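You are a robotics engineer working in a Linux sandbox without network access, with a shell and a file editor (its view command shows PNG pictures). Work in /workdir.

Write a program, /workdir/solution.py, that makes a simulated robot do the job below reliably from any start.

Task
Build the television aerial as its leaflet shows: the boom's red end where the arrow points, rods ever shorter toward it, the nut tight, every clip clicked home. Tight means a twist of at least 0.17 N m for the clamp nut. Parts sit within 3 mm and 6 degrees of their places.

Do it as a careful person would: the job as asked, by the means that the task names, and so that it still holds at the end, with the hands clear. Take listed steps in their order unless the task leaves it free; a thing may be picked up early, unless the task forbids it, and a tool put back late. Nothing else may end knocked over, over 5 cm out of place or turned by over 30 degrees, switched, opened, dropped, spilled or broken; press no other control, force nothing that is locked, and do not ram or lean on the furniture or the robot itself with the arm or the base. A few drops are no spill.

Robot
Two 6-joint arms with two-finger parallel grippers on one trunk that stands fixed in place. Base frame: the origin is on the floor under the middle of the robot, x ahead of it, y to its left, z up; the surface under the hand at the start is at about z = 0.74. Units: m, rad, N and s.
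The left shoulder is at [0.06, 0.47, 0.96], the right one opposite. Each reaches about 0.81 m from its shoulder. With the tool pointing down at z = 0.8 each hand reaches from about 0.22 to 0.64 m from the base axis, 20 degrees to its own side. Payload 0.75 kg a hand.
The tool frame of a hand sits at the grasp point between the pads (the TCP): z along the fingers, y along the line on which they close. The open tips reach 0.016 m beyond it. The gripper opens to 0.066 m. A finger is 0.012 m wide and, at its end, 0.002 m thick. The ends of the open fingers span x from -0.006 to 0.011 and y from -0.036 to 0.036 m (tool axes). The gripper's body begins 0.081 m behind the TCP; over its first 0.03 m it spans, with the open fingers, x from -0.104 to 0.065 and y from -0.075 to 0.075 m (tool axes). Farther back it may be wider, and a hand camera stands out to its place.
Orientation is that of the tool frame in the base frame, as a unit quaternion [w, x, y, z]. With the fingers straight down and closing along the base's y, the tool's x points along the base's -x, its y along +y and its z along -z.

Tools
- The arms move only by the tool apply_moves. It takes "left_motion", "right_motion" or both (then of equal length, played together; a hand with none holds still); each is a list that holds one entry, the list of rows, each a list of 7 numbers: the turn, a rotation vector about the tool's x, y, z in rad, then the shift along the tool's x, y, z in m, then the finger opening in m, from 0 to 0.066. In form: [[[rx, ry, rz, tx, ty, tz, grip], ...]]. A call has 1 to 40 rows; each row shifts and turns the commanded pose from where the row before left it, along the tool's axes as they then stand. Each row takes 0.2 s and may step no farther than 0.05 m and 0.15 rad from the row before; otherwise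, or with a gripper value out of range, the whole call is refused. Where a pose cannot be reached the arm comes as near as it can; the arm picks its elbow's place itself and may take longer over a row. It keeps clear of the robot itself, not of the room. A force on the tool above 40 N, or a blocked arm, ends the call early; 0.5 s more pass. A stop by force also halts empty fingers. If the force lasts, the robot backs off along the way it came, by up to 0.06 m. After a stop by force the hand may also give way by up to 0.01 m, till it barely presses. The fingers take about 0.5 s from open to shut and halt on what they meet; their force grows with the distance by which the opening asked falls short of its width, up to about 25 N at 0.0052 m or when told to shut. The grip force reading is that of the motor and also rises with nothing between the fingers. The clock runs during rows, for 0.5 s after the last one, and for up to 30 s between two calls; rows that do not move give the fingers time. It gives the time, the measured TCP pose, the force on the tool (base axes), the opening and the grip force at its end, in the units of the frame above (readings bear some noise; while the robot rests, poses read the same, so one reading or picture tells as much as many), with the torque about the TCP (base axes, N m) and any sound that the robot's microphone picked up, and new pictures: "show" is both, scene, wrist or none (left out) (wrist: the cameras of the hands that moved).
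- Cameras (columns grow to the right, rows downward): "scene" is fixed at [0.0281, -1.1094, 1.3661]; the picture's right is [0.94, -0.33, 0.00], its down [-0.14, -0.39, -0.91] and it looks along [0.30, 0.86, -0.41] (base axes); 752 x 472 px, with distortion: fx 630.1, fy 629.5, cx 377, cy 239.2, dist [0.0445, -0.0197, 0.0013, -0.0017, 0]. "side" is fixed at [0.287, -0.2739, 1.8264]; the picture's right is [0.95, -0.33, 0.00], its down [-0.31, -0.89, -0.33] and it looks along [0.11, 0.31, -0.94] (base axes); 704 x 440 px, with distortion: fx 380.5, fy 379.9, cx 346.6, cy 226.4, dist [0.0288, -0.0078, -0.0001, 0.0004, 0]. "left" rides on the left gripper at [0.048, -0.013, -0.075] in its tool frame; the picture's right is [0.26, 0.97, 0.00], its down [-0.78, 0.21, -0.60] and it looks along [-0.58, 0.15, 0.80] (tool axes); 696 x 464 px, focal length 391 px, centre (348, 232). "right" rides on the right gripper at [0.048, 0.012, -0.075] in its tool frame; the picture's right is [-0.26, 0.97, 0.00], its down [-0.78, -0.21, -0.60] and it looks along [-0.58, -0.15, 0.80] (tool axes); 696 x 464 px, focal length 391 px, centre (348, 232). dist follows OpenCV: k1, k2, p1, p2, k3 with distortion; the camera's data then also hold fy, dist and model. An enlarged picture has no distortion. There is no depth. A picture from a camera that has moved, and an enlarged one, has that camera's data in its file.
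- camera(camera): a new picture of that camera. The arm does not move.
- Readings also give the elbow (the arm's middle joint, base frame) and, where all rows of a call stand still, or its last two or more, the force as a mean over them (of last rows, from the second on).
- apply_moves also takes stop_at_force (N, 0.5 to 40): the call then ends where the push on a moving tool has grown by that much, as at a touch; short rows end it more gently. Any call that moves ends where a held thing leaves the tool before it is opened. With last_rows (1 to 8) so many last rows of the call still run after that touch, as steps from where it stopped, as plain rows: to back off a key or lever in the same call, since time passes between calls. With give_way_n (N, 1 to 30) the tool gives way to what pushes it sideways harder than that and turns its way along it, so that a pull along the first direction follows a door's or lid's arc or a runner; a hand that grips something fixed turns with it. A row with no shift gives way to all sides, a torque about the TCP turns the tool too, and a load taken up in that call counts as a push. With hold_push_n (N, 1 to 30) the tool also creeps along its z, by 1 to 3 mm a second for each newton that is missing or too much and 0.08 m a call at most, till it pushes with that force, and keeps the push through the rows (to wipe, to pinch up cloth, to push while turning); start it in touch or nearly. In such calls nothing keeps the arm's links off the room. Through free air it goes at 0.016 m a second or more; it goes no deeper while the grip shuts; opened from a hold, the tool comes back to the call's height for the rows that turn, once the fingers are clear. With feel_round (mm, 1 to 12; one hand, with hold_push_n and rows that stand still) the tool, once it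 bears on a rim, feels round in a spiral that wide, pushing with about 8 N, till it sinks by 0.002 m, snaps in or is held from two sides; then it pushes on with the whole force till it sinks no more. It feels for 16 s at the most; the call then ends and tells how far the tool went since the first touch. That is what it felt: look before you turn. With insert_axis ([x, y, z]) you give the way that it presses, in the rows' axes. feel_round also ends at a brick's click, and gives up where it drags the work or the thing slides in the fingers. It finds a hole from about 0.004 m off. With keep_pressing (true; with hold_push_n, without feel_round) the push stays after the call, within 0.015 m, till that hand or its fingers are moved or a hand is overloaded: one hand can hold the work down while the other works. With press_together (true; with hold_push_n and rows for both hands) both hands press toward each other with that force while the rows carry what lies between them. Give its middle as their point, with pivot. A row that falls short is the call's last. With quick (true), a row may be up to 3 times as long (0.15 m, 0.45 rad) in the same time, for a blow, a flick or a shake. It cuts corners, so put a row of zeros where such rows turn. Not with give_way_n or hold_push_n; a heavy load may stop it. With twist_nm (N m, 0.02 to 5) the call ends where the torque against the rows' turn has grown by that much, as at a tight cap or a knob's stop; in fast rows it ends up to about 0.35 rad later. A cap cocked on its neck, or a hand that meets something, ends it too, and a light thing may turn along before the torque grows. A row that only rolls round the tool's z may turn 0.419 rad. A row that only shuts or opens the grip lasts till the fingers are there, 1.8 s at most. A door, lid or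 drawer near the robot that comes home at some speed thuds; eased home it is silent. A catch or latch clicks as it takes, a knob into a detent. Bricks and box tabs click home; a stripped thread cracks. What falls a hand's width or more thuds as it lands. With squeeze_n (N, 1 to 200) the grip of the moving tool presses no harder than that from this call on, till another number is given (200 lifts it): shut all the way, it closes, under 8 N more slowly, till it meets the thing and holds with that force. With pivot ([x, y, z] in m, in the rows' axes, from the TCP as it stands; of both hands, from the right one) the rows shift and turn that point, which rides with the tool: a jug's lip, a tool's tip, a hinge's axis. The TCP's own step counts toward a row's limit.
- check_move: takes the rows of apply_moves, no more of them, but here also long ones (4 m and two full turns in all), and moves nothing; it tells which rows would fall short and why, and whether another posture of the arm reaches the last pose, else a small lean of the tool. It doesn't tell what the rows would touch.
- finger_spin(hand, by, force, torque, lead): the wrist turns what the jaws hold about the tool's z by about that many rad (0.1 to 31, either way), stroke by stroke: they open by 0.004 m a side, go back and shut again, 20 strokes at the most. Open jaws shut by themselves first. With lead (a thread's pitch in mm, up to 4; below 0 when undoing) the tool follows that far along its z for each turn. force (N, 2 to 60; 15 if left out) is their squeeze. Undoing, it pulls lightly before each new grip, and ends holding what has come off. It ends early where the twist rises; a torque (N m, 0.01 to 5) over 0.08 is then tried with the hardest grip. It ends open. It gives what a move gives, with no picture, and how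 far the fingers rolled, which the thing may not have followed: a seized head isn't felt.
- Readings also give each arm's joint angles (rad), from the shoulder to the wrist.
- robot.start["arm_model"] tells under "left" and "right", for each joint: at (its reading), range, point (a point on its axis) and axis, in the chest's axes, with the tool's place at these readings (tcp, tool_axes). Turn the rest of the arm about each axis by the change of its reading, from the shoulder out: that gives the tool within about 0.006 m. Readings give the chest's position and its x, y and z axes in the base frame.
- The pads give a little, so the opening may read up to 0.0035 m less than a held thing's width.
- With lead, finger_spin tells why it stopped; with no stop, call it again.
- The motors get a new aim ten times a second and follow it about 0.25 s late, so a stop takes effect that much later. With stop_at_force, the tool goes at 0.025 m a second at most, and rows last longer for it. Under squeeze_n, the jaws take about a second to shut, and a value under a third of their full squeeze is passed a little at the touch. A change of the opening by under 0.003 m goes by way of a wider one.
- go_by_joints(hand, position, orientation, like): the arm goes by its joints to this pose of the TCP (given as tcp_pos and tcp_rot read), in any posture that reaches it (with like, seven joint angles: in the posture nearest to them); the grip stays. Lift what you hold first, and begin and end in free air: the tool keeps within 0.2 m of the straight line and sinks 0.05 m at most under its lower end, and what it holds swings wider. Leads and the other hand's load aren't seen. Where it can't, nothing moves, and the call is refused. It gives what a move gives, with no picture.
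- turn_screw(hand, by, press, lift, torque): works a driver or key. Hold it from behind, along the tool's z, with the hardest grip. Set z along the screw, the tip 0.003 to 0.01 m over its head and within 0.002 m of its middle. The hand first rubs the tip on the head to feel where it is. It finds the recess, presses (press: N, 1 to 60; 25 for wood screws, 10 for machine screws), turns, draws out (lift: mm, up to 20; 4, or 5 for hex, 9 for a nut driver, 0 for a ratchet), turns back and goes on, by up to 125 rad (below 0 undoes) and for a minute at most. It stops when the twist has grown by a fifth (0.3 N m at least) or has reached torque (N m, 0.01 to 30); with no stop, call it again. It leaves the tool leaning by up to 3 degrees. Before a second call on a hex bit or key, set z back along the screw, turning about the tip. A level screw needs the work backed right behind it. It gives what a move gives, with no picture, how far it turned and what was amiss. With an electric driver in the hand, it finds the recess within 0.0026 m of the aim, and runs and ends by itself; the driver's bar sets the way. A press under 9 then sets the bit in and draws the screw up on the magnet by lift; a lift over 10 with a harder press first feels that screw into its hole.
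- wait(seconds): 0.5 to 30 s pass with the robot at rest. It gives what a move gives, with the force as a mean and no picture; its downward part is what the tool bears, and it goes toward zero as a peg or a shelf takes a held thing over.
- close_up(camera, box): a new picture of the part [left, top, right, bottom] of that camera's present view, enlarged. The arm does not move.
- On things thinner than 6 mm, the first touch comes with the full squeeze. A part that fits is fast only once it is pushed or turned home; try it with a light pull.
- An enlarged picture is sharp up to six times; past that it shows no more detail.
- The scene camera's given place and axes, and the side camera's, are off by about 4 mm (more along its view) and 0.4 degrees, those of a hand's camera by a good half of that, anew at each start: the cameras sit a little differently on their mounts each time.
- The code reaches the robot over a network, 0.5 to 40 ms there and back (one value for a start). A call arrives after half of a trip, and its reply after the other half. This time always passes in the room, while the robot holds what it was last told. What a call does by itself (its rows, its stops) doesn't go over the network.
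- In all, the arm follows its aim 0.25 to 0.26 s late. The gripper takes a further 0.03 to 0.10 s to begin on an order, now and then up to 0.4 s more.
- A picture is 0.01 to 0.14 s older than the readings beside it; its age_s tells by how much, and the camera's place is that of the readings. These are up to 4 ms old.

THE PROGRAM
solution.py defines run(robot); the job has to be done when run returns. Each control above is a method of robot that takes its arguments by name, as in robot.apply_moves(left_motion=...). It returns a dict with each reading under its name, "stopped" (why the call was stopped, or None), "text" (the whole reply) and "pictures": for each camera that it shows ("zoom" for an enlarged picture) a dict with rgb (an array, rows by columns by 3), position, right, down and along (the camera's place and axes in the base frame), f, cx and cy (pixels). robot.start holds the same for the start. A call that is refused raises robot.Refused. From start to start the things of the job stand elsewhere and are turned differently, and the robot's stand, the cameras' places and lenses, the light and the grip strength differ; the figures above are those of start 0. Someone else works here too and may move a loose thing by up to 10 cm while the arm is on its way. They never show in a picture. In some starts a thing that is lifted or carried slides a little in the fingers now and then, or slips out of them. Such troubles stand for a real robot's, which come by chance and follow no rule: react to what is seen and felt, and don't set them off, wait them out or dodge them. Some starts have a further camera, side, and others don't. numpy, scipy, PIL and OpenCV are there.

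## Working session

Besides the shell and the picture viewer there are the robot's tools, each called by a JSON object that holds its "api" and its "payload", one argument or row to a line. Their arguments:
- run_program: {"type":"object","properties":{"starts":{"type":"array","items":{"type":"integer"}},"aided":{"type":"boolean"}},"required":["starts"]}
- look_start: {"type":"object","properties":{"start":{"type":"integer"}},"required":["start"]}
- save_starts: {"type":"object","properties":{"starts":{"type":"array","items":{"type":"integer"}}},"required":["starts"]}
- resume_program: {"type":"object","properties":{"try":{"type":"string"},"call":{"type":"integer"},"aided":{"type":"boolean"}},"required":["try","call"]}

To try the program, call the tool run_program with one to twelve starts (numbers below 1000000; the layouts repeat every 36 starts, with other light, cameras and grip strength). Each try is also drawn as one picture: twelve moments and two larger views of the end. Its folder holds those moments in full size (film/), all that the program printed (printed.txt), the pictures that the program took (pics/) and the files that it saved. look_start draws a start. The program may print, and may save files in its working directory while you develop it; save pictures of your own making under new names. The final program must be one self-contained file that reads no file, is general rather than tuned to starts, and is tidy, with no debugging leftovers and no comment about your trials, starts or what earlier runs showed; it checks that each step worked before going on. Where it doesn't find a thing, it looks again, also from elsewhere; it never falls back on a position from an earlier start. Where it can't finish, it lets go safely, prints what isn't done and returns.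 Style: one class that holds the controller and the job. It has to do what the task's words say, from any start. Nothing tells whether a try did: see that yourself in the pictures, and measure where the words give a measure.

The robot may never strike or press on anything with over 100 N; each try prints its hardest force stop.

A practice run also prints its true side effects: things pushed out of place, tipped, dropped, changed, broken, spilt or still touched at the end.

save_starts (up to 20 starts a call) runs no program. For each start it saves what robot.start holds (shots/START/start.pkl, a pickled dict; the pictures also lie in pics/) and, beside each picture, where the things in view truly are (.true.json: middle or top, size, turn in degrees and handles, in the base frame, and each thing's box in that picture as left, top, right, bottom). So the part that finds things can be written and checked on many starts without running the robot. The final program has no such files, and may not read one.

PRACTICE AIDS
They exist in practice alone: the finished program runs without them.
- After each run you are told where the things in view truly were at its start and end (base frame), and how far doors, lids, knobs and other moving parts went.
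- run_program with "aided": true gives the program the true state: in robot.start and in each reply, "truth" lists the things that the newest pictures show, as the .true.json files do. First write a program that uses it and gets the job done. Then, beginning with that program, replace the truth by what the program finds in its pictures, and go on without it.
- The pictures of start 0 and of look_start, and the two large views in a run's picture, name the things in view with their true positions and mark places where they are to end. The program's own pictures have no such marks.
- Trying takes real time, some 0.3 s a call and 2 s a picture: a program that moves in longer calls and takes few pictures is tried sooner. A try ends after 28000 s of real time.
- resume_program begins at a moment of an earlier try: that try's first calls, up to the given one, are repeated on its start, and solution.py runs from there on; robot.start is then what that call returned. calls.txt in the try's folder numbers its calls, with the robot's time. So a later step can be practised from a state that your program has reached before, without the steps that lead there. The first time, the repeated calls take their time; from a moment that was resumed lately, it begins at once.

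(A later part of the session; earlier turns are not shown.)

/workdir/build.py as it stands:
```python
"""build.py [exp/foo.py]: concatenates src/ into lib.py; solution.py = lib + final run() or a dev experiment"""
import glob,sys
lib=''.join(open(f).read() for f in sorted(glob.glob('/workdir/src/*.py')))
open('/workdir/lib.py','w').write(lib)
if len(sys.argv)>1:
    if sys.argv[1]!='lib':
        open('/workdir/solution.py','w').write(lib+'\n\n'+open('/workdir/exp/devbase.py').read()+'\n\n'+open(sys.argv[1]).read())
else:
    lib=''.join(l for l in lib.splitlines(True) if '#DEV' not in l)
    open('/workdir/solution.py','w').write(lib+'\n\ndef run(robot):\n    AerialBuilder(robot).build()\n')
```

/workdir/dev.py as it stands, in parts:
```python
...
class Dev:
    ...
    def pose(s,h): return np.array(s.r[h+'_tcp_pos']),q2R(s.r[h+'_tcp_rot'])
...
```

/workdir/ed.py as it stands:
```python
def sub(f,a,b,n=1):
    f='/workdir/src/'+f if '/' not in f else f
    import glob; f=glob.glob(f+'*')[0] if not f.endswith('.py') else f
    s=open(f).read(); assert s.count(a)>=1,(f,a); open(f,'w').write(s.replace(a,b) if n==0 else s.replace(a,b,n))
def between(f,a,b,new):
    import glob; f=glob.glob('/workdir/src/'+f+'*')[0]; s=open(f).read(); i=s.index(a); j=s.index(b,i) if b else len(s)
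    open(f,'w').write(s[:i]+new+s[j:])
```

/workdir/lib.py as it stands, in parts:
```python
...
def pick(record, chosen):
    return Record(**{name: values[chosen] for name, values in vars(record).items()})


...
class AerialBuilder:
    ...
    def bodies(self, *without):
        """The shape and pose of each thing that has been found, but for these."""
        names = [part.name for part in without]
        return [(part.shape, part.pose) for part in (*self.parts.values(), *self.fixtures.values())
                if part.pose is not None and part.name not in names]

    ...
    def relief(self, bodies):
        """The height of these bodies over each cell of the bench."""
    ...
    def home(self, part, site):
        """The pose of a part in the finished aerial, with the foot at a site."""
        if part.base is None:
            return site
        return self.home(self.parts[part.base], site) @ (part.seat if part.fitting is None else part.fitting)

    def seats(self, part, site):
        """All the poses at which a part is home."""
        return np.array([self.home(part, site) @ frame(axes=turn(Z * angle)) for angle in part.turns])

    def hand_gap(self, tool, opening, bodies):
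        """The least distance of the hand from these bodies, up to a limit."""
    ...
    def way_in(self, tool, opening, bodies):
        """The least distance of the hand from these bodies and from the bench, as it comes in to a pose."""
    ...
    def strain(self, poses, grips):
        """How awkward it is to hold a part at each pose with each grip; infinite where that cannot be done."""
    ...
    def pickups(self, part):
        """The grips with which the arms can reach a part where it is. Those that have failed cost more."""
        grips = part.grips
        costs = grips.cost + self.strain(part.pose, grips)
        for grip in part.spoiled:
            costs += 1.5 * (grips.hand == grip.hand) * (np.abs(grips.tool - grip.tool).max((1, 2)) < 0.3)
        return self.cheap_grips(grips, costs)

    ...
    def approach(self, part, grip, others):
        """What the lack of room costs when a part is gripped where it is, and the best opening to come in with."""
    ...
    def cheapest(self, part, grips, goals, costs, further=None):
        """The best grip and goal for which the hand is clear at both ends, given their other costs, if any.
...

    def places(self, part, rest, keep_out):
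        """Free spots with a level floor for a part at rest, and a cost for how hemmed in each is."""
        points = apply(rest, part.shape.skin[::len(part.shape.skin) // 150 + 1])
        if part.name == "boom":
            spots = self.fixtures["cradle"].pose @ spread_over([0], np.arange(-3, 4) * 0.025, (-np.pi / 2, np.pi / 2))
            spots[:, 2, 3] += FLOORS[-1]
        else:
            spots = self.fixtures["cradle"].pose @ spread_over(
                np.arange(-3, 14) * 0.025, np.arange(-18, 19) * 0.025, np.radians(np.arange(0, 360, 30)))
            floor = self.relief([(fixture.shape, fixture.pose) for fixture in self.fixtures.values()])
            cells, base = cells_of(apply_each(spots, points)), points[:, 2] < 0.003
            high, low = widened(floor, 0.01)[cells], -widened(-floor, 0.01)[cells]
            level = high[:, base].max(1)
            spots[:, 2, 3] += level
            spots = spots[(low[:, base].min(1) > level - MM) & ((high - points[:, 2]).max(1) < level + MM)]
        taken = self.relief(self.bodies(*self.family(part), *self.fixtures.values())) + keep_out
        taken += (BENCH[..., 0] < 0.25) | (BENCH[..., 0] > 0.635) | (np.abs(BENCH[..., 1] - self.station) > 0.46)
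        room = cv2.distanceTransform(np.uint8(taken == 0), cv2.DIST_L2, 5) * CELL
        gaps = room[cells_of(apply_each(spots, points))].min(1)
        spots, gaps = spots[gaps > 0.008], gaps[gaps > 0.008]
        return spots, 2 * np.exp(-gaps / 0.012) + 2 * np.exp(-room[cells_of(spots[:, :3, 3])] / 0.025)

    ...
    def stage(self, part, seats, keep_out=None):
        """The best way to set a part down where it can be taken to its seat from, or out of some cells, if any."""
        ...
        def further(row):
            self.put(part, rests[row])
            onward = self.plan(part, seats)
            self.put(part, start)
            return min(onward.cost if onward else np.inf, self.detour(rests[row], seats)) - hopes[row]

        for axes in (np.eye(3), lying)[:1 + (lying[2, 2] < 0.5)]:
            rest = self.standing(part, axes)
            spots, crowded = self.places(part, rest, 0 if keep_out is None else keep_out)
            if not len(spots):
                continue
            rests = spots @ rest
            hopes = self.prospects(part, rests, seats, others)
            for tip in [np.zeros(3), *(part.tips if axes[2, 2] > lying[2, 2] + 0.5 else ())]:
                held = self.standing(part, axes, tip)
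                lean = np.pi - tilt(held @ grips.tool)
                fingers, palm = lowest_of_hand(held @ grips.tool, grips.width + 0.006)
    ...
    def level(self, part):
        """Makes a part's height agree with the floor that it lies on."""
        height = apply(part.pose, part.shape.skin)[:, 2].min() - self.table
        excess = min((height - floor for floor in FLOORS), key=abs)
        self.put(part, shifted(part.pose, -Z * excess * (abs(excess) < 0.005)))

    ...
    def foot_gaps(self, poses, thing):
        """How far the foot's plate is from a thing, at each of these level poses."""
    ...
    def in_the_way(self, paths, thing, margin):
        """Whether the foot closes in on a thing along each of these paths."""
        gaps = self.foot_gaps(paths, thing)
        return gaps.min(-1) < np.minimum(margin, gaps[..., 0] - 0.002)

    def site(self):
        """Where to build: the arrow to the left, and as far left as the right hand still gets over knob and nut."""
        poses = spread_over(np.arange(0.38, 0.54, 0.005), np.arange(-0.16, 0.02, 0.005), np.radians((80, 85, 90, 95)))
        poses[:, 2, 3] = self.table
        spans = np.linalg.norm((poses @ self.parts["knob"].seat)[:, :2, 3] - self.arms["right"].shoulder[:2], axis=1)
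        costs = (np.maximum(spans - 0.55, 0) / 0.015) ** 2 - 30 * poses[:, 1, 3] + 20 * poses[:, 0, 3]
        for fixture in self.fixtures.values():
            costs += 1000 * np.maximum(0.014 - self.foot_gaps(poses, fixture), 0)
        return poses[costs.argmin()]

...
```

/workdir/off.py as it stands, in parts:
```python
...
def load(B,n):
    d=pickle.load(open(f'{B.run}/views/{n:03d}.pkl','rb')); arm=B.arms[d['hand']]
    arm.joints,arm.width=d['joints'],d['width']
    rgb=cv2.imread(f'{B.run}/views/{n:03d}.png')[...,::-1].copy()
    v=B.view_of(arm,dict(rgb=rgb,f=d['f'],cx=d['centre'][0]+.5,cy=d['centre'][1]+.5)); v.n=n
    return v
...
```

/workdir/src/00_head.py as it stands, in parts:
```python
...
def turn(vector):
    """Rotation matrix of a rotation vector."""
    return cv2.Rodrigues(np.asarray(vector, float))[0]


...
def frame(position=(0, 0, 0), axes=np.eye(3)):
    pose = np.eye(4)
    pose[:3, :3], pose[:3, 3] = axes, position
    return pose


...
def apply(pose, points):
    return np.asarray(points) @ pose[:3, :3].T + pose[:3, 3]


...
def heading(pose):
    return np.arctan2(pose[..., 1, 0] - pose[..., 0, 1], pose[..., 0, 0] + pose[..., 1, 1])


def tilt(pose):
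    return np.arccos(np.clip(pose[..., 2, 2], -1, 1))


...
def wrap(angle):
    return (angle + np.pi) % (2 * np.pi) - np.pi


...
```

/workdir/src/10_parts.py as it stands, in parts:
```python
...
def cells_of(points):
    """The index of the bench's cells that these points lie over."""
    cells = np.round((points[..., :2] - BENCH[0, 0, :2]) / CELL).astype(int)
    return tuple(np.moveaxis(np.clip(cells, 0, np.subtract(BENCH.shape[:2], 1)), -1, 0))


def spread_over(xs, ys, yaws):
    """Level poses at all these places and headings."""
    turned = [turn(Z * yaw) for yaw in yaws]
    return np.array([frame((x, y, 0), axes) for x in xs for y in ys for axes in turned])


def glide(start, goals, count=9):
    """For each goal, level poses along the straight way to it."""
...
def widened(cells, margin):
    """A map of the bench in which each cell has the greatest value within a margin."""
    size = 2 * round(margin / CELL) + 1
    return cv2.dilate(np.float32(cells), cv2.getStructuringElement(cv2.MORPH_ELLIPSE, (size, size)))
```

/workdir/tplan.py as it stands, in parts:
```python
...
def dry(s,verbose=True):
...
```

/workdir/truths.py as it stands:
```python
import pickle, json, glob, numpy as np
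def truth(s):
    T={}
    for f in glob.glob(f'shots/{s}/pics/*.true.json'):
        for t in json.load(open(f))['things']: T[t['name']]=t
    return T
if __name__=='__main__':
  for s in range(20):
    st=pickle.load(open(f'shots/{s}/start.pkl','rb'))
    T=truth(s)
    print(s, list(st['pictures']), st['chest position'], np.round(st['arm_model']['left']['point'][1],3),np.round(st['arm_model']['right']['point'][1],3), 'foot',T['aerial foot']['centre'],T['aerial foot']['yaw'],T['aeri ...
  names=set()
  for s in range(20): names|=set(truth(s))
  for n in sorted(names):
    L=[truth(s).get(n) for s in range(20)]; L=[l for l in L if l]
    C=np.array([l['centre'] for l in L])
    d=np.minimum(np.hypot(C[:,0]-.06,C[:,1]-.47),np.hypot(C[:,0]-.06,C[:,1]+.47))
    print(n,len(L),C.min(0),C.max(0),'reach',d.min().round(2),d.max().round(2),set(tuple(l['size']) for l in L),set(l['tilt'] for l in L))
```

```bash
        off = difference(inverse(arm.tool) @ part.pose @ grip.tool @ frame(grip.pad), frame(grip.pad))
        self.say('   off', off * 1e3)  #DEV
        arm.hold = nudged(frame(grip.pad), off * [1, 0, 1, 0, 1, 0]) @ inverse(grip.tool @ frame(grip.pad))
        arm.held, arm.grip, arm.source, arm.clarity = part, grip, part.pose, 0.0

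    def take(self, part, plan):
        arm = plan.arm
        self.grasp(part, plan)
        self.move(arm, shifted(arm.tool, 0.04 * Z), pace=0.015, show="wrist")
        self.measure_hold(arm, self.latest_view(arm))

    def release(self, arm, spare=0.008):
        """Opens the fingers a little and draws them back."""
        self.relax(arm)
        arm.held = None
        self.set_opening(arm, arm.width + spare)
        self.move(arm, arm.tool @ frame(-Z * 0.03), pace=0.015)

    def step_back(self, arm):
        """Draws the open hand back until it has a good view of where it has been."""
        self.move(arm, arm.tool @ frame(-Z * 0.04), opening=OPEN, show="wrist")
        return self.latest_view(arm)

    def set_down(self, arm, goal, rest):
        """Carries the held part to a pose on the bench, lets go, and looks whether it has come to rest as meant."""
        part = arm.held
        self.carry(arm, shifted(goal, 0.02 * Z))
        self.move(arm, shifted(goal, 0.008 * Z) @ inverse(arm.hold), pace=0.008, show="wrist")
        self.measure_hold(arm, self.latest_view(arm))
        self.move(arm, shifted(goal, -0.0025 * Z) @ inverse(arm.hold), pace=0.004, touching=True)
        self.put(part, shifted(rest, (part.pose - goal)[:3, 3] * [1, 1, 0]))
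        resting = part.pose
        self.release(arm, 0.01)
        self.put(part, resting)
        self.track(part, [self.step_back(arm)], 0.005)

    def slide(self, foot, plan):
        """Draws the foot over the bench, bearing some of its weight."""
        arm = plan.arm
        self.grasp(foot, plan)
        path = [pose @ inverse(arm.hold) for pose in glide(foot.pose, plan.goal[None])[0]]
        self.move(arm, *[shifted(tool, 0.008 * Z) for tool in path], pace=0.008)
        self.say('slid', difference(path[-1], arm.tool) * 1e3)  #DEV
        self.move(arm, nudged(path[-1], difference(path[-1], arm.tool) * [1, 1, 0, 0, 0, 1]), pace=0.004)
        self.say('slid', difference(path[-1], arm.tool) * 1e3)  #DEV
        self.leave_foot(arm)

    def leave_foot(self, arm):
        foot = arm.held
        self.release(arm, 0.012)
        self.put(foot, frame([*foot.pose[:2, 3], arm.source[2, 3]], turn(Z * heading(foot.pose))))
        self.track(foot, [self.step_back(arm)], 0.005)

    # --------------------------------------------------------------- seating

    def sight(self, arm, fitting, views):
        """Looks how far the held part is from its seat, in the seat's axes."""
        part, view = arm.held, self.latest_view(arm)
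        self.measure_hold(arm, view)
        self.track(self.parts["foot"], [*views[-1:], view], 0.002 if views else 0.004)
        views.append(view)
        miss = difference(inverse(self.parts[part.base].pose @ fitting) @ part.pose, np.eye(4))
        self.say('sight', part.name, miss * 1e3)  #DEV
        return miss

    def over_seat(self, arm, fitting, height):
        """The tool pose that has the held part at a height over its seat."""
        return self.parts[arm.held.base].pose @ fitting @ frame(Z * height) @ inverse(arm.hold)

    def steer(self, arm, fitting, height, views):
        """Brings the held part to hang at a height over its seat, by sight."""
        for _ in range(4):
            self.move(arm, self.over_seat(arm, fitting, height), pace=0.008)
            miss = self.sight(arm, fitting, views)
            if np.hypot(*miss[:2]) < 0.0016 and miss[2] - height < 0.003 and np.linalg.norm(miss[3:]) < 0.03:
                return
        if np.hypot(*miss[:2]) > 0.004 or np.linalg.norm(miss[3:]) > 0.08:
            raise RuntimeError(f"the {arm.held.name} cannot be brought over its seat")

    def bear(self, arm, goal, force, rows=3):
        """Aims at a pose, and beyond it by what each joint gives under a downward push on the held part."""
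        joints = self.joints_for(arm, goal)
        moves = jacobian(joints)
        push = -Z * force
        give = (push @ moves[:3] + np.cross(goal[:3, :3] @ arm.hold[:3, 3], push) @ moves[3:]) / STIFFNESS
        path = [arm.joints + (joints + give - arm.joints) * (row + 1) / rows for row in range(rows)]
        self.follow({arm.hand: path}, touching=True)

    def clicked(self):
        return "snap" in self.heard or "click" in self.heard

    def insert(self, arm, fitting, views):
        """Lowers the held part into its seat and presses it home; says whether it got there."""
        part, depth = arm.held, max(arm.held.entry - 0.009, 0.0005)
        self.steer(arm, fitting, part.entry + 0.007, views)
        self.move(arm, self.over_seat(arm, fitting, depth), pace=0.002, touching=True)
        goal = self.over_seat(arm, fitting, 0)
        miss = self.sight(arm, fitting, views)
        if not self.clicked() and (miss[2] > part.entry - 0.0025 or np.hypot(*miss[:2]) > 0.0025):
            return False
        if not part.push:
            return True
        if depth > 0.001:
            self.move(arm, goal, pace=0.003, touching=True)
        for force in range(2, part.push + 1, 2):
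            if self.clicked():
                break
            self.bear(arm, goal, force)
            miss = self.sight(arm, fitting, views)
            if not part.clicks and miss[2] < 0.0015:
                break
        return (self.clicked() or not part.clicks) and np.abs(miss[:3]).max() < 0.003

    def seat(self, part, plan):
        """Takes a part to its seat, and lets go of it only when it is home."""
        arm, base, views = plan.arm, self.parts[part.base], []
        fitting = inverse(base.pose) @ plan.goal
        self.take(part, plan)
        self.carry(arm, shifted(plan.goal, Z * (part.entry + 0.025)))
        self.sight(arm, fitting, views)
        self.heard = ""
        if not any(self.insert(arm, fitting, views) or self.clicked() for _ in range(8)):
            raise RuntimeError(f"the {part.name} does not go home")
        self.release(arm)
        view = self.step_back(arm)
        self.put(part, base.pose @ fitting)
        part.fitting = fitting
        self.track(self.parts["foot"], [view])
        found = self.fit(part.shape, part.pose, [view], weight_of(0.002, 0.03), self.bodies(part))
        self.note('check', part, found, difference(inverse(part.pose) @ found.pose, np.eye(4)))  #DEV

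    # ------------------------------------------------------- turning the nut

    def roll(self, arm, angle, **options):
        """Turns the hand about its own axis; gives the torque about that."""
        self.follow({arm.hand: [arm.joints + np.eye(6)[5] * angle]}, touching=True, **options)
        return -np.dot(self.reply[arm.hand + "_wrist_torque"], arm.tool[:3, 2])

    def over_nut(self, arm, roll):
        """The upright tool pose that grips the nut, with the wrist rolled to this angle."""
        joints = self.joints_for(arm, self.parts["nut"].pose @ frame(Z * (0.0075 + FINGER_END), DOWN))
        return self.tool_pose(arm, np.r_[joints[:5], roll])

    def tighten(self):
        """Screws the nut down, stroke by stroke, and then tightens it in small steps."""
        nut, foot, snug = self.parts["nut"], self.parts["foot"], False
        arm = min(self.arms.values(), key=lambda arm: np.linalg.norm(arm.shoulder - nut.pose[:3, 3]))
        self.travel(arm, self.over_nut(arm, -STROKE / 2) @ frame(-Z * 0.03), 0.034, show="wrist")
        for _ in range(18):
            self.track(foot, [self.latest_view(arm)])
            self.settle(arm, self.over_nut(arm, -STROKE / 2))
            self.set_opening(arm, 0, 2)
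            if not 0.016 < arm.width < 0.024:
                raise RuntimeError("the fingers did not close on the nut")
            begun = arm.joints[5]
            if snug:
                torques = [self.roll(arm, 0.05)]
                while torques[-1] < SURELY_TIGHT and len(torques) < 16:
                    torques.append(self.roll(arm, 0.05))
                self.say('torques', np.array(torques) * 100)  #DEV
                self.tight, snug = max(torques) > TIGHT, False
            else:
                self.bear(arm, arm.tool, 2)
                torque = self.roll(arm, STROKE, twist_nm=0.12)
                snug = bool(self.reply["stopped"]) or torque > 0.15
                self.say('stroke', arm.joints[5] - begun, torque, snug, arm.width * 1e3)  #DEV
            height = max(nut.fitting[2, 3] - PITCH * (arm.joints[5] - begun) / (2 * np.pi), nut.seat[2, 3] - THREAD)
            nut.fitting = frame(Z * height)
            self.relax(arm)
            self.set_opening(arm, 0.034)
            if self.tight:
                self.move(arm, arm.tool @ frame(-Z * 0.03), pace=0.015)
                view = self.step_back(arm)
                self.track(foot, [view])
                found = self.fit(nut.shape, nut.pose, [view], weight_of([0.001, 0.001, 0.004], 0.01), self.bodies(nut))
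                self.note('check', nut, found, difference(found.pose, nut.pose))  #DEV
                return
            self.move(arm, self.over_nut(arm, -STROKE / 2) @ frame(-Z * 0.004), show="wrist")
        raise RuntimeError("the nut does not get tight")
''')
sub('10','''THREAD, PITCH = 0.0065, 0.001
''','''THREAD, PITCH, STROKE = 0.0065, 0.001, 5.5
# Readings of torque on the nut, with the wrist's friction in them: one that will do, and the one aimed at.
TIGHT, SURELY_TIGHT = 0.25, 0.3
''')
sub('30','''        self.heard = ""
''','''        self.heard, self.tight = "", False
''')
E
cat > src/80_job.py <<'E'

    # --------------------------------------------------------------- the job

    def let_go(self):
        """Puts back whatever is still held, and opens the hands."""
        for arm in self.arms.values():
            part = arm.held
            if part and arm.width < arm.grip.width - 0.005:
                arm.held, part.lost = None, True
            elif part and part.base is None:
                self.leave_foot(arm)
            elif part:
                self.carry(arm, shifted(arm.source, 0.02 * Z))
                self.move(arm, shifted(arm.source, -0.001 * Z) @ inverse(arm.hold), pace=0.004, touching=True)
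                self.release(arm, 0.01)
                self.put(part, arm.source)
                self.track(part, [self.step_back(arm)], 0.005)
            if arm.opening < 0.001:
                self.release(arm, 0.02)

    def persist(self, step, *arguments):
        """Repeats a step until it says that it is done, putting things to rights after each trouble."""
        trouble = "it takes too many steps"
        for _ in range(TRIES):
            try:
                self.let_go()
                for part in self.parts.values():
                    if part.lost:
                        self.search(part)
                if step(*arguments):
                    return
            except (RuntimeError, self.robot.Refused) as error:
                trouble = str(error)
                self.say('TROUBLE', trouble)  #DEV
            self.save()  #DEV
        raise RuntimeError(trouble)

    def shift(self, part, plan):
        """Moves a part to another place on the bench."""
        self.say('shift', part.name, plan.arm.hand, plan.cost, plan.goal[:3, 3] * 1e3, heading(plan.goal) * 57.3)  #DEV
        if part.base is None:
            self.slide(part, plan)
        else:
            self.take(part, plan)
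            self.set_down(plan.arm, plan.goal, plan.rest)
        part.spoiled.clear()

    def set_foot(self):
        """One step toward having the foot at a clear site; says whether it is there."""
        step = self.foot_step()
        if step:
            self.shift(*step)
        return step is None

    def install(self, part):
        """One step toward having a part home; says whether it is."""
        if part.fitting is None:
            if part.pose is None:
                self.search(part)
            plan = self.route(part)
            if plan.rest is not None:
                self.shift(part, plan)
                return False
            self.say('seat', part.name, plan.arm.hand, plan.cost, (plan.goal @ plan.grip.tool)[:3, 2] * 100)  #DEV
            self.seat(part, plan)
        if part.name == "nut" and not self.tight:
            self.tighten()
        return True

    def build(self):
        """Does the whole job, in the order of the leaflet."""
        _, *parts = self.parts.values()
        try:
            self.look_over()
            self.persist(self.set_foot)
            for part in parts:
                self.persist(self.install, part)
        except (RuntimeError, self.robot.Refused) as trouble:
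            print("Stopped:", trouble)
        undone = [part.name for part in parts if part.fitting is None] + ["tightening the nut"] * (not self.tight)
        print("Not done: " + ", ".join(undone) if undone else "The aerial is built.")
        self.let_go()
        for arm in self.arms.values():
            self.park(arm)
E
python3 - <<'E'
from ed import *
sub('10','''HOVER = 0.07
''','''HOVER = 0.07
TRIES = 14
''')
E
python3 build.py lib
cat > tplan.py <<'E'
"""offline dry run of the planner on found layouts"""
from off import *
from tfind import survey_of
def dry(s,verbose=True):
    r=f'runs/033_start{s}'; r=r if os.path.isdir(r) else f'runs/018_start{s}'
    S=pickle.load(open(r+'/state.pkl','rb')); B=Off.__new__(Off); B.parts=make_parts(); B.fixtures=make_fixtures(); B.arms=S['arms']
    B.table,P=pickle.load(open(f'tmp/found{s}.pkl','rb'))
    for n,p in {**B.parts,**B.fixtures}.items(): p.pose=P[n]
    for f in B.fixtures.values(): f.pose=frame([*f.pose[:2,3],B.table],turn(Z*heading(f.pose)))
    B.station=(P['pink mat'][1,3]+P['cream mat'][1,3])/2; out=[]; t0=time.time()
    def d(part,p): return '%s:%s%.0f(%.0f,%.0f)'%(part.name.split()[0],p.arm.hand[0],p.cost,np.degrees(np.pi-tilt(part.pose@p.grip.tool)),np.degrees(np.pi-tilt(p.goal@p.grip.tool)))+('' if p.rest is None and part.base else '->%.0f,%.0f,%.0f'%(p.goal[0,3]*1e3,p.goal[1,3]*1e3,np.degrees(heading(p.goal))))
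    try:
        site=B.site(); out.append('st %.0f site %.0f %.0f %.0f foot %.0f %.0f %.0f |'%(B.station*1e3,*site[:2,3]*1e3,np.degrees(heading(site)),*P['foot'][:2,3]*1e3,np.degrees(heading(P['foot']))))
        for i in range(14):
            st=B.foot_step()
            if not st: break
            part,p=st; out.append(d(part,p)); B.put(part,p.goal if p.rest is None else p.rest)
        out.append('| %.0fs |'%(time.time()-t0))
        for part in list(B.parts.values())[1:]:
            if part.pose is None: out.append(part.name+' MISSING'); continue
            for i in range(5):
                p=B.route(part)
                if p.rest is not None or p.cost>8 or verbose: out.append(d(part,p))
                if p.rest is None: part.fitting=inverse(B.parts[part.base].pose)@p.goal; B.put(part,p.goal); break
                B.put(part,p.rest)
            else: out.append('LOOP'); break
    except RuntimeError as e: out.append('ERR '+str(e))
    print(s,'%.0fs'%(time.time()-t0),' '.join(out),flush=True); return B
if __name__=='__main__':
    for s in sys.argv[1:]: dry(int(s),len(sys.argv)==2)
E
export OMP_NUM_THREADS=1; ls tmp/found*; timeout 500 python3 tplan.py 2
```

```text
tmp/found1.pkl
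tmp/found10.pkl
tmp/found11.pkl
tmp/found12.pkl
tmp/found13.pkl
tmp/found14.pkl
tmp/found15.pkl
tmp/found16.pkl
tmp/found17.pkl
tmp/found18.pkl
tmp/found19.pkl
tmp/found2.pkl
tmp/found3.pkl
tmp/found4.pkl
tmp/found5.pkl
tmp/found6.pkl
tmp/found7.pkl
tmp/found8.pkl
tmp/found9.pkl
2 11s st 15 site 430 -95 90 foot 508 45 -89 | brown:l1(0,0)->283,13,0 purple:l0(0,0)->481,364,-60 dipole:r44(37,38)->307,188,150 foot:l23(15,15)->460,127,90 nut:r0(0,0)->410,-261,120 foot:l5(30,30)->430,-95,90 | 8s | knob:r1(0,0) boom:r1(1,0) washer:r2(7,8) nut:r1(15,15) red:l1(0,0)->333,14,0 red:r1(0,0) brown:r1(0,0) orange:l10(38,38) yellow:l5(15,15) green:l6(23,22) blue:l11(30,30)->507,239,90 blue:l1(8,8) purple:l1(0,0) grey:l1(0,0) dipole:l1(0,0)->283,-12,0 dipole:r0(0,0) balun:r1(1,0) cover:r0(0,0) bracket:r0(0,0) low:r3(0,0) high:r1(0,0)
```

```bash
cd /workdir && export OMP_NUM_THREADS=1; (python3 tplan.py 1 3 4 5 6 7 8 9 10 > tmp/p1.txt 2>&1 & python3 tplan.py 11 12 13 14 15 16 17 18 19 > tmp/p2.txt 2>&1; wait); cat tmp/p1.txt tmp/p2.txt
```

```text
1 14s st 60 site 380 -40 80 foot 458 50 -158 | dipole:r1(0,0)->362,-332,-91 balun:r2(16,8)->487,-334,179 cover:r4(8,8)->516,-110,119 foot:l2(15,15)->380,-40,80 | 6s | brown:l4(15,15)->267,-5,-1 blue:l42(0,0)->469,116,-161 blue:l12(31,54)->448,342,89 bracket:l10(38,38)->269,95,89
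3 10s st -83 site 400 -65 90 foot 494 -81 -86 | boom:r1(1,0)->296,-169,-92 grey:l1(8,8)->414,277,178 balun:r0(0,0)->362,-397,-2 foot:r14(8,8)->420,-71,90 foot:r0(0,0)->400,-65,90 | 7s | red:l1(0,0)->302,-19,-2 brown:l1(0,0)->302,-19,-2 blue:l12(50,50)->540,297,-122
4 6s st -88 site 440 -100 80 foot 534 -67 177 | nut:r2(15,15)->414,-435,171 yellow:l3(8,8)->307,12,-9 foot:r15(23,22)->460,-104,80 foot:r0(8,8)->440,-100,80 | 4s | red:l2(7,8)->352,-20,171 brown:l2(7,8)->352,-20,171 orange:l10(37,38) bracket:r11(30,30)
5 10s st 12 site 420 -90 95 foot 518 11 -85 | purple:l1(0,0)->585,377,5 cover:r1(0,0)->280,-200,-175 foot:l26(30,30)->420,156,95 knob:r2(0,0)->437,-287,-175 foot:l4(30,30)->420,-90,95 | 6s | nut:r9(53,38) red:l1(0,0)->314,4,-175 brown:l1(0,0)->314,4,-175 orange:l5(20,20)->312,29,-175
6 14s st -85 site 425 -85 85 foot 546 -102 -22 | brown:l1(6,8)->273,-54,-2 yellow:l5(15,15)->334,245,148 cover:r0(0,0)->411,-408,118 foot:r2(15,15)->425,-85,85 | 5s | red:l11(30,54)->324,-30,178 green:l13(30,30) purple:l45(10,10)->354,119,-95 purple:l11(30,54)->334,270,28 dipole:r1(0,0)->488,-361,178
7 9s st 108 site 405 -30 85 foot 557 73 44 | knob:r2(0,0)->404,-243,-152 balun:r3(15,15)->327,-291,-92 foot:l2(23,22)->405,-30,85 dipole:r36(30,30)->560,3,-32 | 4s | red:l9(30,30) brown:l5(22,20)->311,35,178 grey:l14(47,59)->445,381,-122 ERR no arm can get at the dipole
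8 6s st -149 site 410 -75 90 foot 571 -199 50 | red:l32(7,8)->558,148,30 orange:r2(8,8)->512,-477,-150 purple:l3(22,22)->282,221,-180 foot:r1(7,8)->410,-75,90 | 5s | ERR no arm can get at the washer
9 5s st 6 site 415 -75 85 foot 550 21 165 | dipole:r1(8,8)->544,-354,176 high:r1(0,0)->418,-369,86 foot:l5(30,30)->415,-75,85 | 3s | ERR no arm can get at the nut
10 12s st -86 site 430 -95 90 foot 555 -70 4 | boom:r1(2,0)->331,-136,-91 brown:l2(8,8)->282,-11,-1 balun:r1(0,0)->352,-486,-31 foot:r3(23,22)->430,-95,90 | 4s | red:l2(8,8)->332,-11,-1 orange:l8(31,31)->333,14,149 blue:l27(37,57)->510,237,119
11 13s st 7 site 425 -90 90 foot 605 -98 -87 | nut:r1(0,0)->419,-386,-177 grey:l0(0,0)->360,212,123 dipole:r1(0,0)->344,-390,63 balun:r1(0,0)->494,-382,-87 bracket:r41(38,38)->545,47,-57 foot:r18(30,30)->420,-117,90 cover:r2(7,8)->584,-201,-87 foot:r0(0,0)->425,-90,90 | 8s | boom:r28(7,53)->327,-65,93 red:l3(12,12)->323,-15,3 brown:l1(7,8)->323,-15,3 orange:l9(41,41)->320,34,-177 bracket:l6(22,22)->276,-68,-87
12 12s st 21 site 420 -80 85 foot 586 -95 -40 | boom:l2(1,0)->324,25,88 dipole:r1(0,0)->484,-381,-62 balun:r2(7,8)->435,-354,178 bracket:r2(0,0)->272,-23,-92 foot:r4(23,22)->420,-80,85 | 4s | nut:r13(30,60) red:l2(0,0)->324,25,-2 brown:l1(0,0)->324,25,178 green:l7(25,25)->511,343,178
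13 5s st -39 site 430 -95 90 foot 550 7 137 | low:r1(0,0)->386,-414,-90 foot:r4(30,30)->430,-95,90 | 2s | red:l2(0,0)->283,10,-180 brown:l2(15,15)->333,-14,0 orange:l10(30,30) blue:l16(30,30)->531,312,30 bracket:r6(30,30)->510,-338,-120
14 39s st 110 site 425 -35 90 foot 568 129 3 | knob:r3(8,7)->303,-67,0 dipole:r2(0,0)->278,33,-180 balun:r1(2,0)->278,-117,90 cover:r9(30,30)->578,-91,150 high:r4(8,8)->579,-241,0 foot:l18(22,22)->480,25,90 foot:l17(22,22)->480,25,90 foot:l17(22,22)->480,25,90 foot:l17(22,22)->480,25,90 foot:l17(22,22)->480,25,90 foot:l17(22,22)->480,25,90 foot:l17(22,22)->480,25,90 foot:l17(22,22)->480,25,90 foot:l17(22,22)->480,25,90 | 24s | knob:r28(7,7)->503,-116,30 knob:r28(7,7)->503,-116,30 knob:r28(7,7)->503,-116,30 knob:r28(7,7)->503,-116,30 knob:r28(7,7)->503,-116,30 LOOP
15 10s st 5 site 435 -100 90 foot 553 -15 -69 | boom:r2(1,0)->335,-50,91 nut:r1(8,7)->440,-348,61 balun:r1(2,0)->466,-398,91 bracket:r1(0,0)->287,-176,-89 foot:r19(30,30)->440,-147,90 foot:r0(0,0)->435,-100,90 | 6s | red:l2(0,0)->334,0,-179 brown:l2(0,0)->334,0,-179 orange:l12(25,25)->334,25,1 blue:l6(21,21)->378,326,-29
16 10s st -43 site 430 -90 85 foot 490 -57 14 | yellow:l3(0,0)->284,33,178 dipole:r0(0,0)->490,-426,58 cover:r1(0,0)->340,-419,88 foot:r14(15,15)->440,-81,85 foot:r0(8,8)->430,-90,85 | 6s | red:l1(7,8)->331,-19,178 brown:l1(0,0)->332,6,178 orange:l7(30,30)->332,6,178 ERR no arm can get at the low reflector
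17 9s st 4 site 425 -85 85 foot 551 46 91 | boom:r1(0,0)->329,-57,-94 nut:r1(0,0)->460,-365,116 dipole:r1(0,0)->282,-4,-4 bracket:r1(0,0)->535,-370,-154 foot:l6(30,30)->425,-85,85 | 6s | red:l2(0,0)->332,-7,-4 brown:l3(15,15)->332,-7,-4
18 29s st -94 site 415 -75 85 foot 479 -252 8 | orange:l3(8,8)->276,53,-5 grey:r5(12,12)->305,100,175 foot:r0(0,0)->415,-75,85 | 6s | knob:r13(40,56)->387,-384,85 red:l4(22,22)->314,-76,-5 brown:l2(7,8)->319,-27,175
19 7s st 4 site 420 -85 90 foot 573 74 30 | balun:r1(0,0)->440,-394,-56 foot:l18(22,22)->420,2,90 high:r2(7,8)->277,-204,4 foot:r1(15,15)->420,-85,90 | 5s | red:l1(6,8)->315,-1,-176 brown:l1(0,0)->315,-1,-176
```

```bash
cd /workdir && export OMP_NUM_THREADS=1; python3 - <<'E'
from ed import *
between('65','    def site(self):',None,'''    def site_costs(self, poses, margin):
        """How poor a site to build at each pose of the foot is.

        The arrow points left, and the foot is as far left as the right hand still gets over knob and nut."""
        spans = np.linalg.norm((poses @ self.parts["knob"].seat)[:, :2, 3] - self.arms["right"].shoulder[:2], axis=1)
        costs = ((np.maximum(spans - 0.55, 0) / 0.015) ** 2 + (wrap(heading(poses) - 1.53) / 0.15) ** 2
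                 - 30 * poses[:, 1, 3] + 20 * poses[:, 0, 3])
        for fixture in self.fixtures.values():
            costs += 1000 * np.maximum(margin - self.foot_gaps(poses, fixture), 0)
        return costs

    def sites(self):
        """The good sites to build at, the best first, and their costs."""
        poses = spread_over(np.arange(0.39, 0.54, 0.005), np.arange(-0.16, 0.02, 0.01), np.radians((80, 85, 90, 95)))
        poses[:, 2, 3] = self.table
        costs = self.site_costs(poses, 0.014)
        order = np.argsort(costs)[:(costs < costs.min() + 1.2).sum()]
        return poses[order], costs[order]

    def next_leg(self, sites, site_costs, stuck):
        """The best slide of the foot to one of the sites, or to where that is easier from, if any."""
        foot = self.parts["foot"]
        goals = spread_over(np.arange(0.42, 0.57, 0.02), np.arange(-0.15, 0.16, 0.03) + self.station / 2,
                            [*np.radians(np.arange(0, 360, 15)), heading(foot.pose)])
        yaws = np.abs(wrap(heading(goals) - heading(sites[0])))
        spun = np.stack([goals @ frame(axes=turn(Z * angle)) for angle in np.radians(range(0, 180, 30))], 1)
        hemmed = np.any([self.foot_gaps(spun, fixture).min(1) < 0.008 for fixture in self.fixtures.values()], 0)
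        distances = np.linalg.norm(goals[:, :2, 3] - sites[0, :2, 3], axis=1)
        costs = np.r_[site_costs - site_costs[0], 14 + 8 * yaws + 40 * distances + 10 * hemmed * (yaws > 0.3)]
        goals = np.concatenate([sites, goals])
        goals[:, 2, 3] = foot.pose[2, 3]
        for thing in (*self.fixtures.values(), *stuck):
            clear = ~self.in_the_way(glide(foot.pose, goals), thing, 0.008)
            goals, costs = goals[clear], costs[clear]
        paths = glide(foot.pose, goals)
        costs[np.abs(goals - foot.pose).max((1, 2)) < 0.03] += 10
        for part in self.loose_parts():
            costs += 2 * self.in_the_way(paths, part, 0.01)
        grips = self.pickups(foot)
        return self.cheapest(foot, grips, goals, grips.cost + self.strain(paths[:, 1:], grips).max(1) + costs[:, None])

    def loose_parts(self):
        """The parts that lie on the bench, the largest first."""
        parts = [part for part in self.parts.values() if part.base and part.pose is not None and part.fitting is None]
        return sorted(parts, key=lambda part: -part.shape.radius)

    def shade(self, part, site):
        """The cells from which a part cannot be taken when its turn comes, as the aerial will be over them."""
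        earlier = list(self.parts.values())[:list(self.parts).index(part.name)]
        return widened(self.relief([(other.shape, self.home(other, site)) for other in earlier]), 0.035) > 0

    def foot_step(self):
        """The next step in bringing the foot to a site and clearing that: a part and its plan, or none when done."""
        foot, (sites, costs), stuck = self.parts["foot"], self.sites(), []
        there = self.site_costs(foot.pose[None], 0.0)[0] < costs[0] + 2.5
        while True:
            leg = None if there else self.next_leg(sites, costs, stuck)
            if not (leg or there):
                raise RuntimeError("the foot cannot be drawn to where the arms can build on it")
            path = glide(foot.pose, (leg.goal if leg else foot.pose)[None])[0]
            site = min((path[-1], sites[0]), key=lambda pose: self.site_costs(pose[None], 0.0)[0] - 2.5 * (pose is not sites))
            site = path[-1] if self.site_costs(path[-1:], 0.0)[0] < costs[0] + 2.5 else sites[0]
            swept = self.relief([(foot.shape, pose) for pose in (*path, *glide(path[-1], site[None])[0])])
            for part in self.loose_parts():
                blocks, shade = leg and self.in_the_way(path, part, 0.01), self.shade(part, site)
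                if blocks or shade[cells_of(apply(part.pose, part.shape.centre))]:
                    self.level(part)
                    plan = self.stage(part, self.seats(part, site), Record(floor=widened(swept, 0.008), air=shade))
                    if plan:
                        return part, plan
                    if blocks:
                        stuck.append(part)
                        break
            else:
                return (foot, leg) if leg else None
''')
sub('65','''            site = min((path[-1], sites[0]), key=lambda pose: self.site_costs(pose[None], 0.0)[0] - 2.5 * (pose is not sites))
''','')
sub('60','''*self.fixtures.values())) + keep_out
''','''*self.fixtures.values()))
        if keep_out:
            taken, spots = taken + keep_out.floor, spots[~keep_out.air[cells_of(spots[:, :3, 3])]]
''')
sub('60','0 if keep_out is None else keep_out','keep_out')
sub('/workdir/tplan.py','site=B.site()','site=B.sites()[0][0]')
E
python3 build.py lib; cat > tmp/dbg.py <<'E'
from tplan import *
def why(B,n):
    k=B.parts[n]; B.level(k); g=B.pickups(k); print(n,k.pose[:3,3]*1e3,np.degrees(tilt(k.pose)),'pickups',len(g.cost),g.cost[:3])
    oth=B.bodies(k)
    for i in range(min(len(g.cost),3)):
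        gr=pick(g,i); t=k.pose@gr.tool
        print('  ',B.approach(k,gr,oth),'self',B.hand_gap(t,gr.width+.004,[(k.shape,k.pose)])*1e3,[(m,round(B.way_in(t,gr.width+.007,[(o.shape,o.pose)])*1e3,1)) for m,o in {**B.parts,**B.fixtures}.items() if o is not k and o.pose is not None and B.way_in(t,gr.width+.007,[(o.shape,o.pose)])<.003][:4])
    s=B.seats(k,B.parts['foot'].pose); c=B.strain(s,g); print('   seat min',c.min() if c.size else None)
for s,n in ((8,'washer'),(9,'nut'),(16,'low reflector')): B=dry(s,False); why(B,n)
E
python3 - < tmp/dbg.py
```

```text
8 7s st -149 site 410 -80 90 foot 571 -199 50 | dipole:r0(0,0)->512,-477,-150 red:l2(15,15)->309,-78,0 orange:r2(8,8)->386,-353,150 foot:r1(7,8)->410,-100,90 | 6s | ERR no arm can get at the washer
washer [ 328.54 -486.55  755.46] 0.005411437882995629 pickups 183 [0.09 0.1  0.1 ]
   (inf, 0.066) self 2.133959129792775 []
   (inf, 0.066) self 2.0772346093064167 [('pink mat', np.float64(2.0))]
   (inf, 0.066) self 2.077234609306448 [('pink mat', np.float64(2.0))]
   seat min 0.03304665751427143
9 6s st 6 site 415 -80 85 foot 550 21 165 | high:r0(0,0)->525,-277,-154 dipole:r1(8,8)->326,-262,146 foot:l4(30,30)->415,-70,85 | 4s | ERR no arm can get at the nut
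nut [ 468.83 -312.86  740.84] 0.019788270356170264 pickups 199 [0. 0. 0.]
   (inf, 0.066) self 1.8225575300892172 [('pink mat', np.float64(-0.1))]
   (inf, 0.066) self 1.8641816694809792 [('pink mat', np.float64(-0.1))]
   (inf, 0.066) self 1.8641816694810254 [('pink mat', np.float64(-0.1))]
   seat min 0.1311503322085351
16 10s st -43 site 430 -90 85 foot 490 -57 14 | dipole:r0(0,0)->467,-375,-2 yellow:l2(0,0)->284,33,178 cover:r0(0,0)->393,-346,178 foot:r2(15,15)->435,-110,90 | 6s | red:l1(7,8)->331,-19,178 brown:l1(8,8)->331,-19,-2 orange:l6(30,30)->331,-19,178 ERR no arm can get at the low reflector
low reflector [ 614.95 -417.87  746.65] 0.07355548646455742 pickups 181 [0.34 0.35 0.39]
   (inf, 0.066) self 1.9749999999998953 []
   (inf, 0.066) self 1.9750000000000063 []
   (inf, 0.066) self 1.9749999999998953 []
   seat min 0.00018603837329014453
```

```bash
cd /workdir && export OMP_NUM_THREADS=1; python3 - <<'E'
import pickle,numpy as np
from truths import truth
np.set_printoptions(precision=1,suppress=True)
for s in range(1,20):
    t,P=pickle.load(open(f'tmp/found{s}.pkl','rb')); T=truth(s)
    print(s,'%.1f'%(t*1e3),P['low reflector'][:3,3]*1e3,P['high reflector'][:3,3]*1e3,[(n,np.round(v['centre'],3)) for n,v in T.items() if 'reflector' in n and 'brack' not in n] if s==16 else '', 'washer-bar', (np.linalg.inv(P['pink mat'])@P['washer'])[:3,3]*1e3, 'nut z %.1f'%((P['nut'][2,3]-t)*1e3))
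E
```

```text
1 738.0 [ 512.6 -278.4  746.5] [ 555.2 -278.1  746.4]  washer-bar [-126.3   -1.    14.5] nut z 0.7
2 739.2 [ 567.5 -322.2  748.1] [ 609.3 -322.1  748.8]  washer-bar [-123.9   -0.7   15.9] nut z 0.6
3 742.0 [ 560.1 -428.2  751.9] [ 529.2 -378.2  751.5]  washer-bar [-124.3   -0.9   14.7] nut z 1.6
4 738.0 [ 561.4 -426.4  744. ] [ 544.2 -263.1  736.8]  washer-bar [-124.4   -1.3   15.5] nut z -0.8
5 737.1 [ 562.  -325.5  744. ] [ 604.1 -325.3  743.9]  washer-bar [-124.6   -0.8   15.2] nut z 10.3
6 742.3 [ 567.7 -422.9  749.3] [ 622.2 -474.5  749.4]  washer-bar [-124.    -0.9   14.3] nut z -0.7
7 739.5 [ 557.  -229.7  746.9] [ 599.1 -229.9  747.1]  washer-bar [-124.3   -0.    15.4] nut z 0.6
8 739.5 [ 613.2 -438.2  744.2] [ 412.4 -531.4  746.8]  washer-bar [-123.6   -1.7   15.4] nut z 4.3
9 740.8 [ 599.3 -381.9  747.8] [ 420.9 -156.7  740.2]  washer-bar [-124.8    0.1   16.7] nut z 3.8
10 743.8 [ 575.4 -424.9  750.4] [ 617.6 -424.5  750.6]  washer-bar [-123.9   -0.5   14.6] nut z -0.8
11 737.7 [ 563.1 -331.3  744.9] [ 605.2 -331.7  744.8]  washer-bar [-124.2   -1.1   14. ] nut z 1.8
12 741.6 [ 571.1 -312.4  750.5] [ 613.  -311.6  750.6]  washer-bar [-124.    -0.7   15.4] nut z 10.0
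13 740.2 [ 540.1 -180.6  738.8] [ 610.2 -377.1  746.8]  washer-bar [-124.    -0.6   15.9] nut z -1.7
14 739.2 [ 602.5 -228.4  747.4] [ 377.6 -239.6  747.7]  washer-bar [-124.7   -1.    15.2] nut z -0.0
15 741.1 [ 614.7 -332.2  750.8] [ 572.8 -332.7  749.2]  washer-bar [-124.2   -0.2   16.6] nut z -0.2
16 738.6 [ 615.  -417.9  746.2] [ 615.1 -417.9  745.9] [] washer-bar [-123.5   -0.7   15.7] nut z 8.4
17 738.9 [ 601.4 -356.8  745.8] [ 451.  -413.9  745.4]  washer-bar [-124.3   -0.6   15.6] nut z -0.2
18 742.5 [ 557.4 -438.1  750.2] [ 357.4 -534.8  744.3]  washer-bar [-124.    -0.7   14.4] nut z 6.9
19 737.3 [ 586.9 -371.3  745.8] [ 559.  -175.6  736.7]  washer-bar [-123.9   -0.4   15.2] nut z 8.8
```

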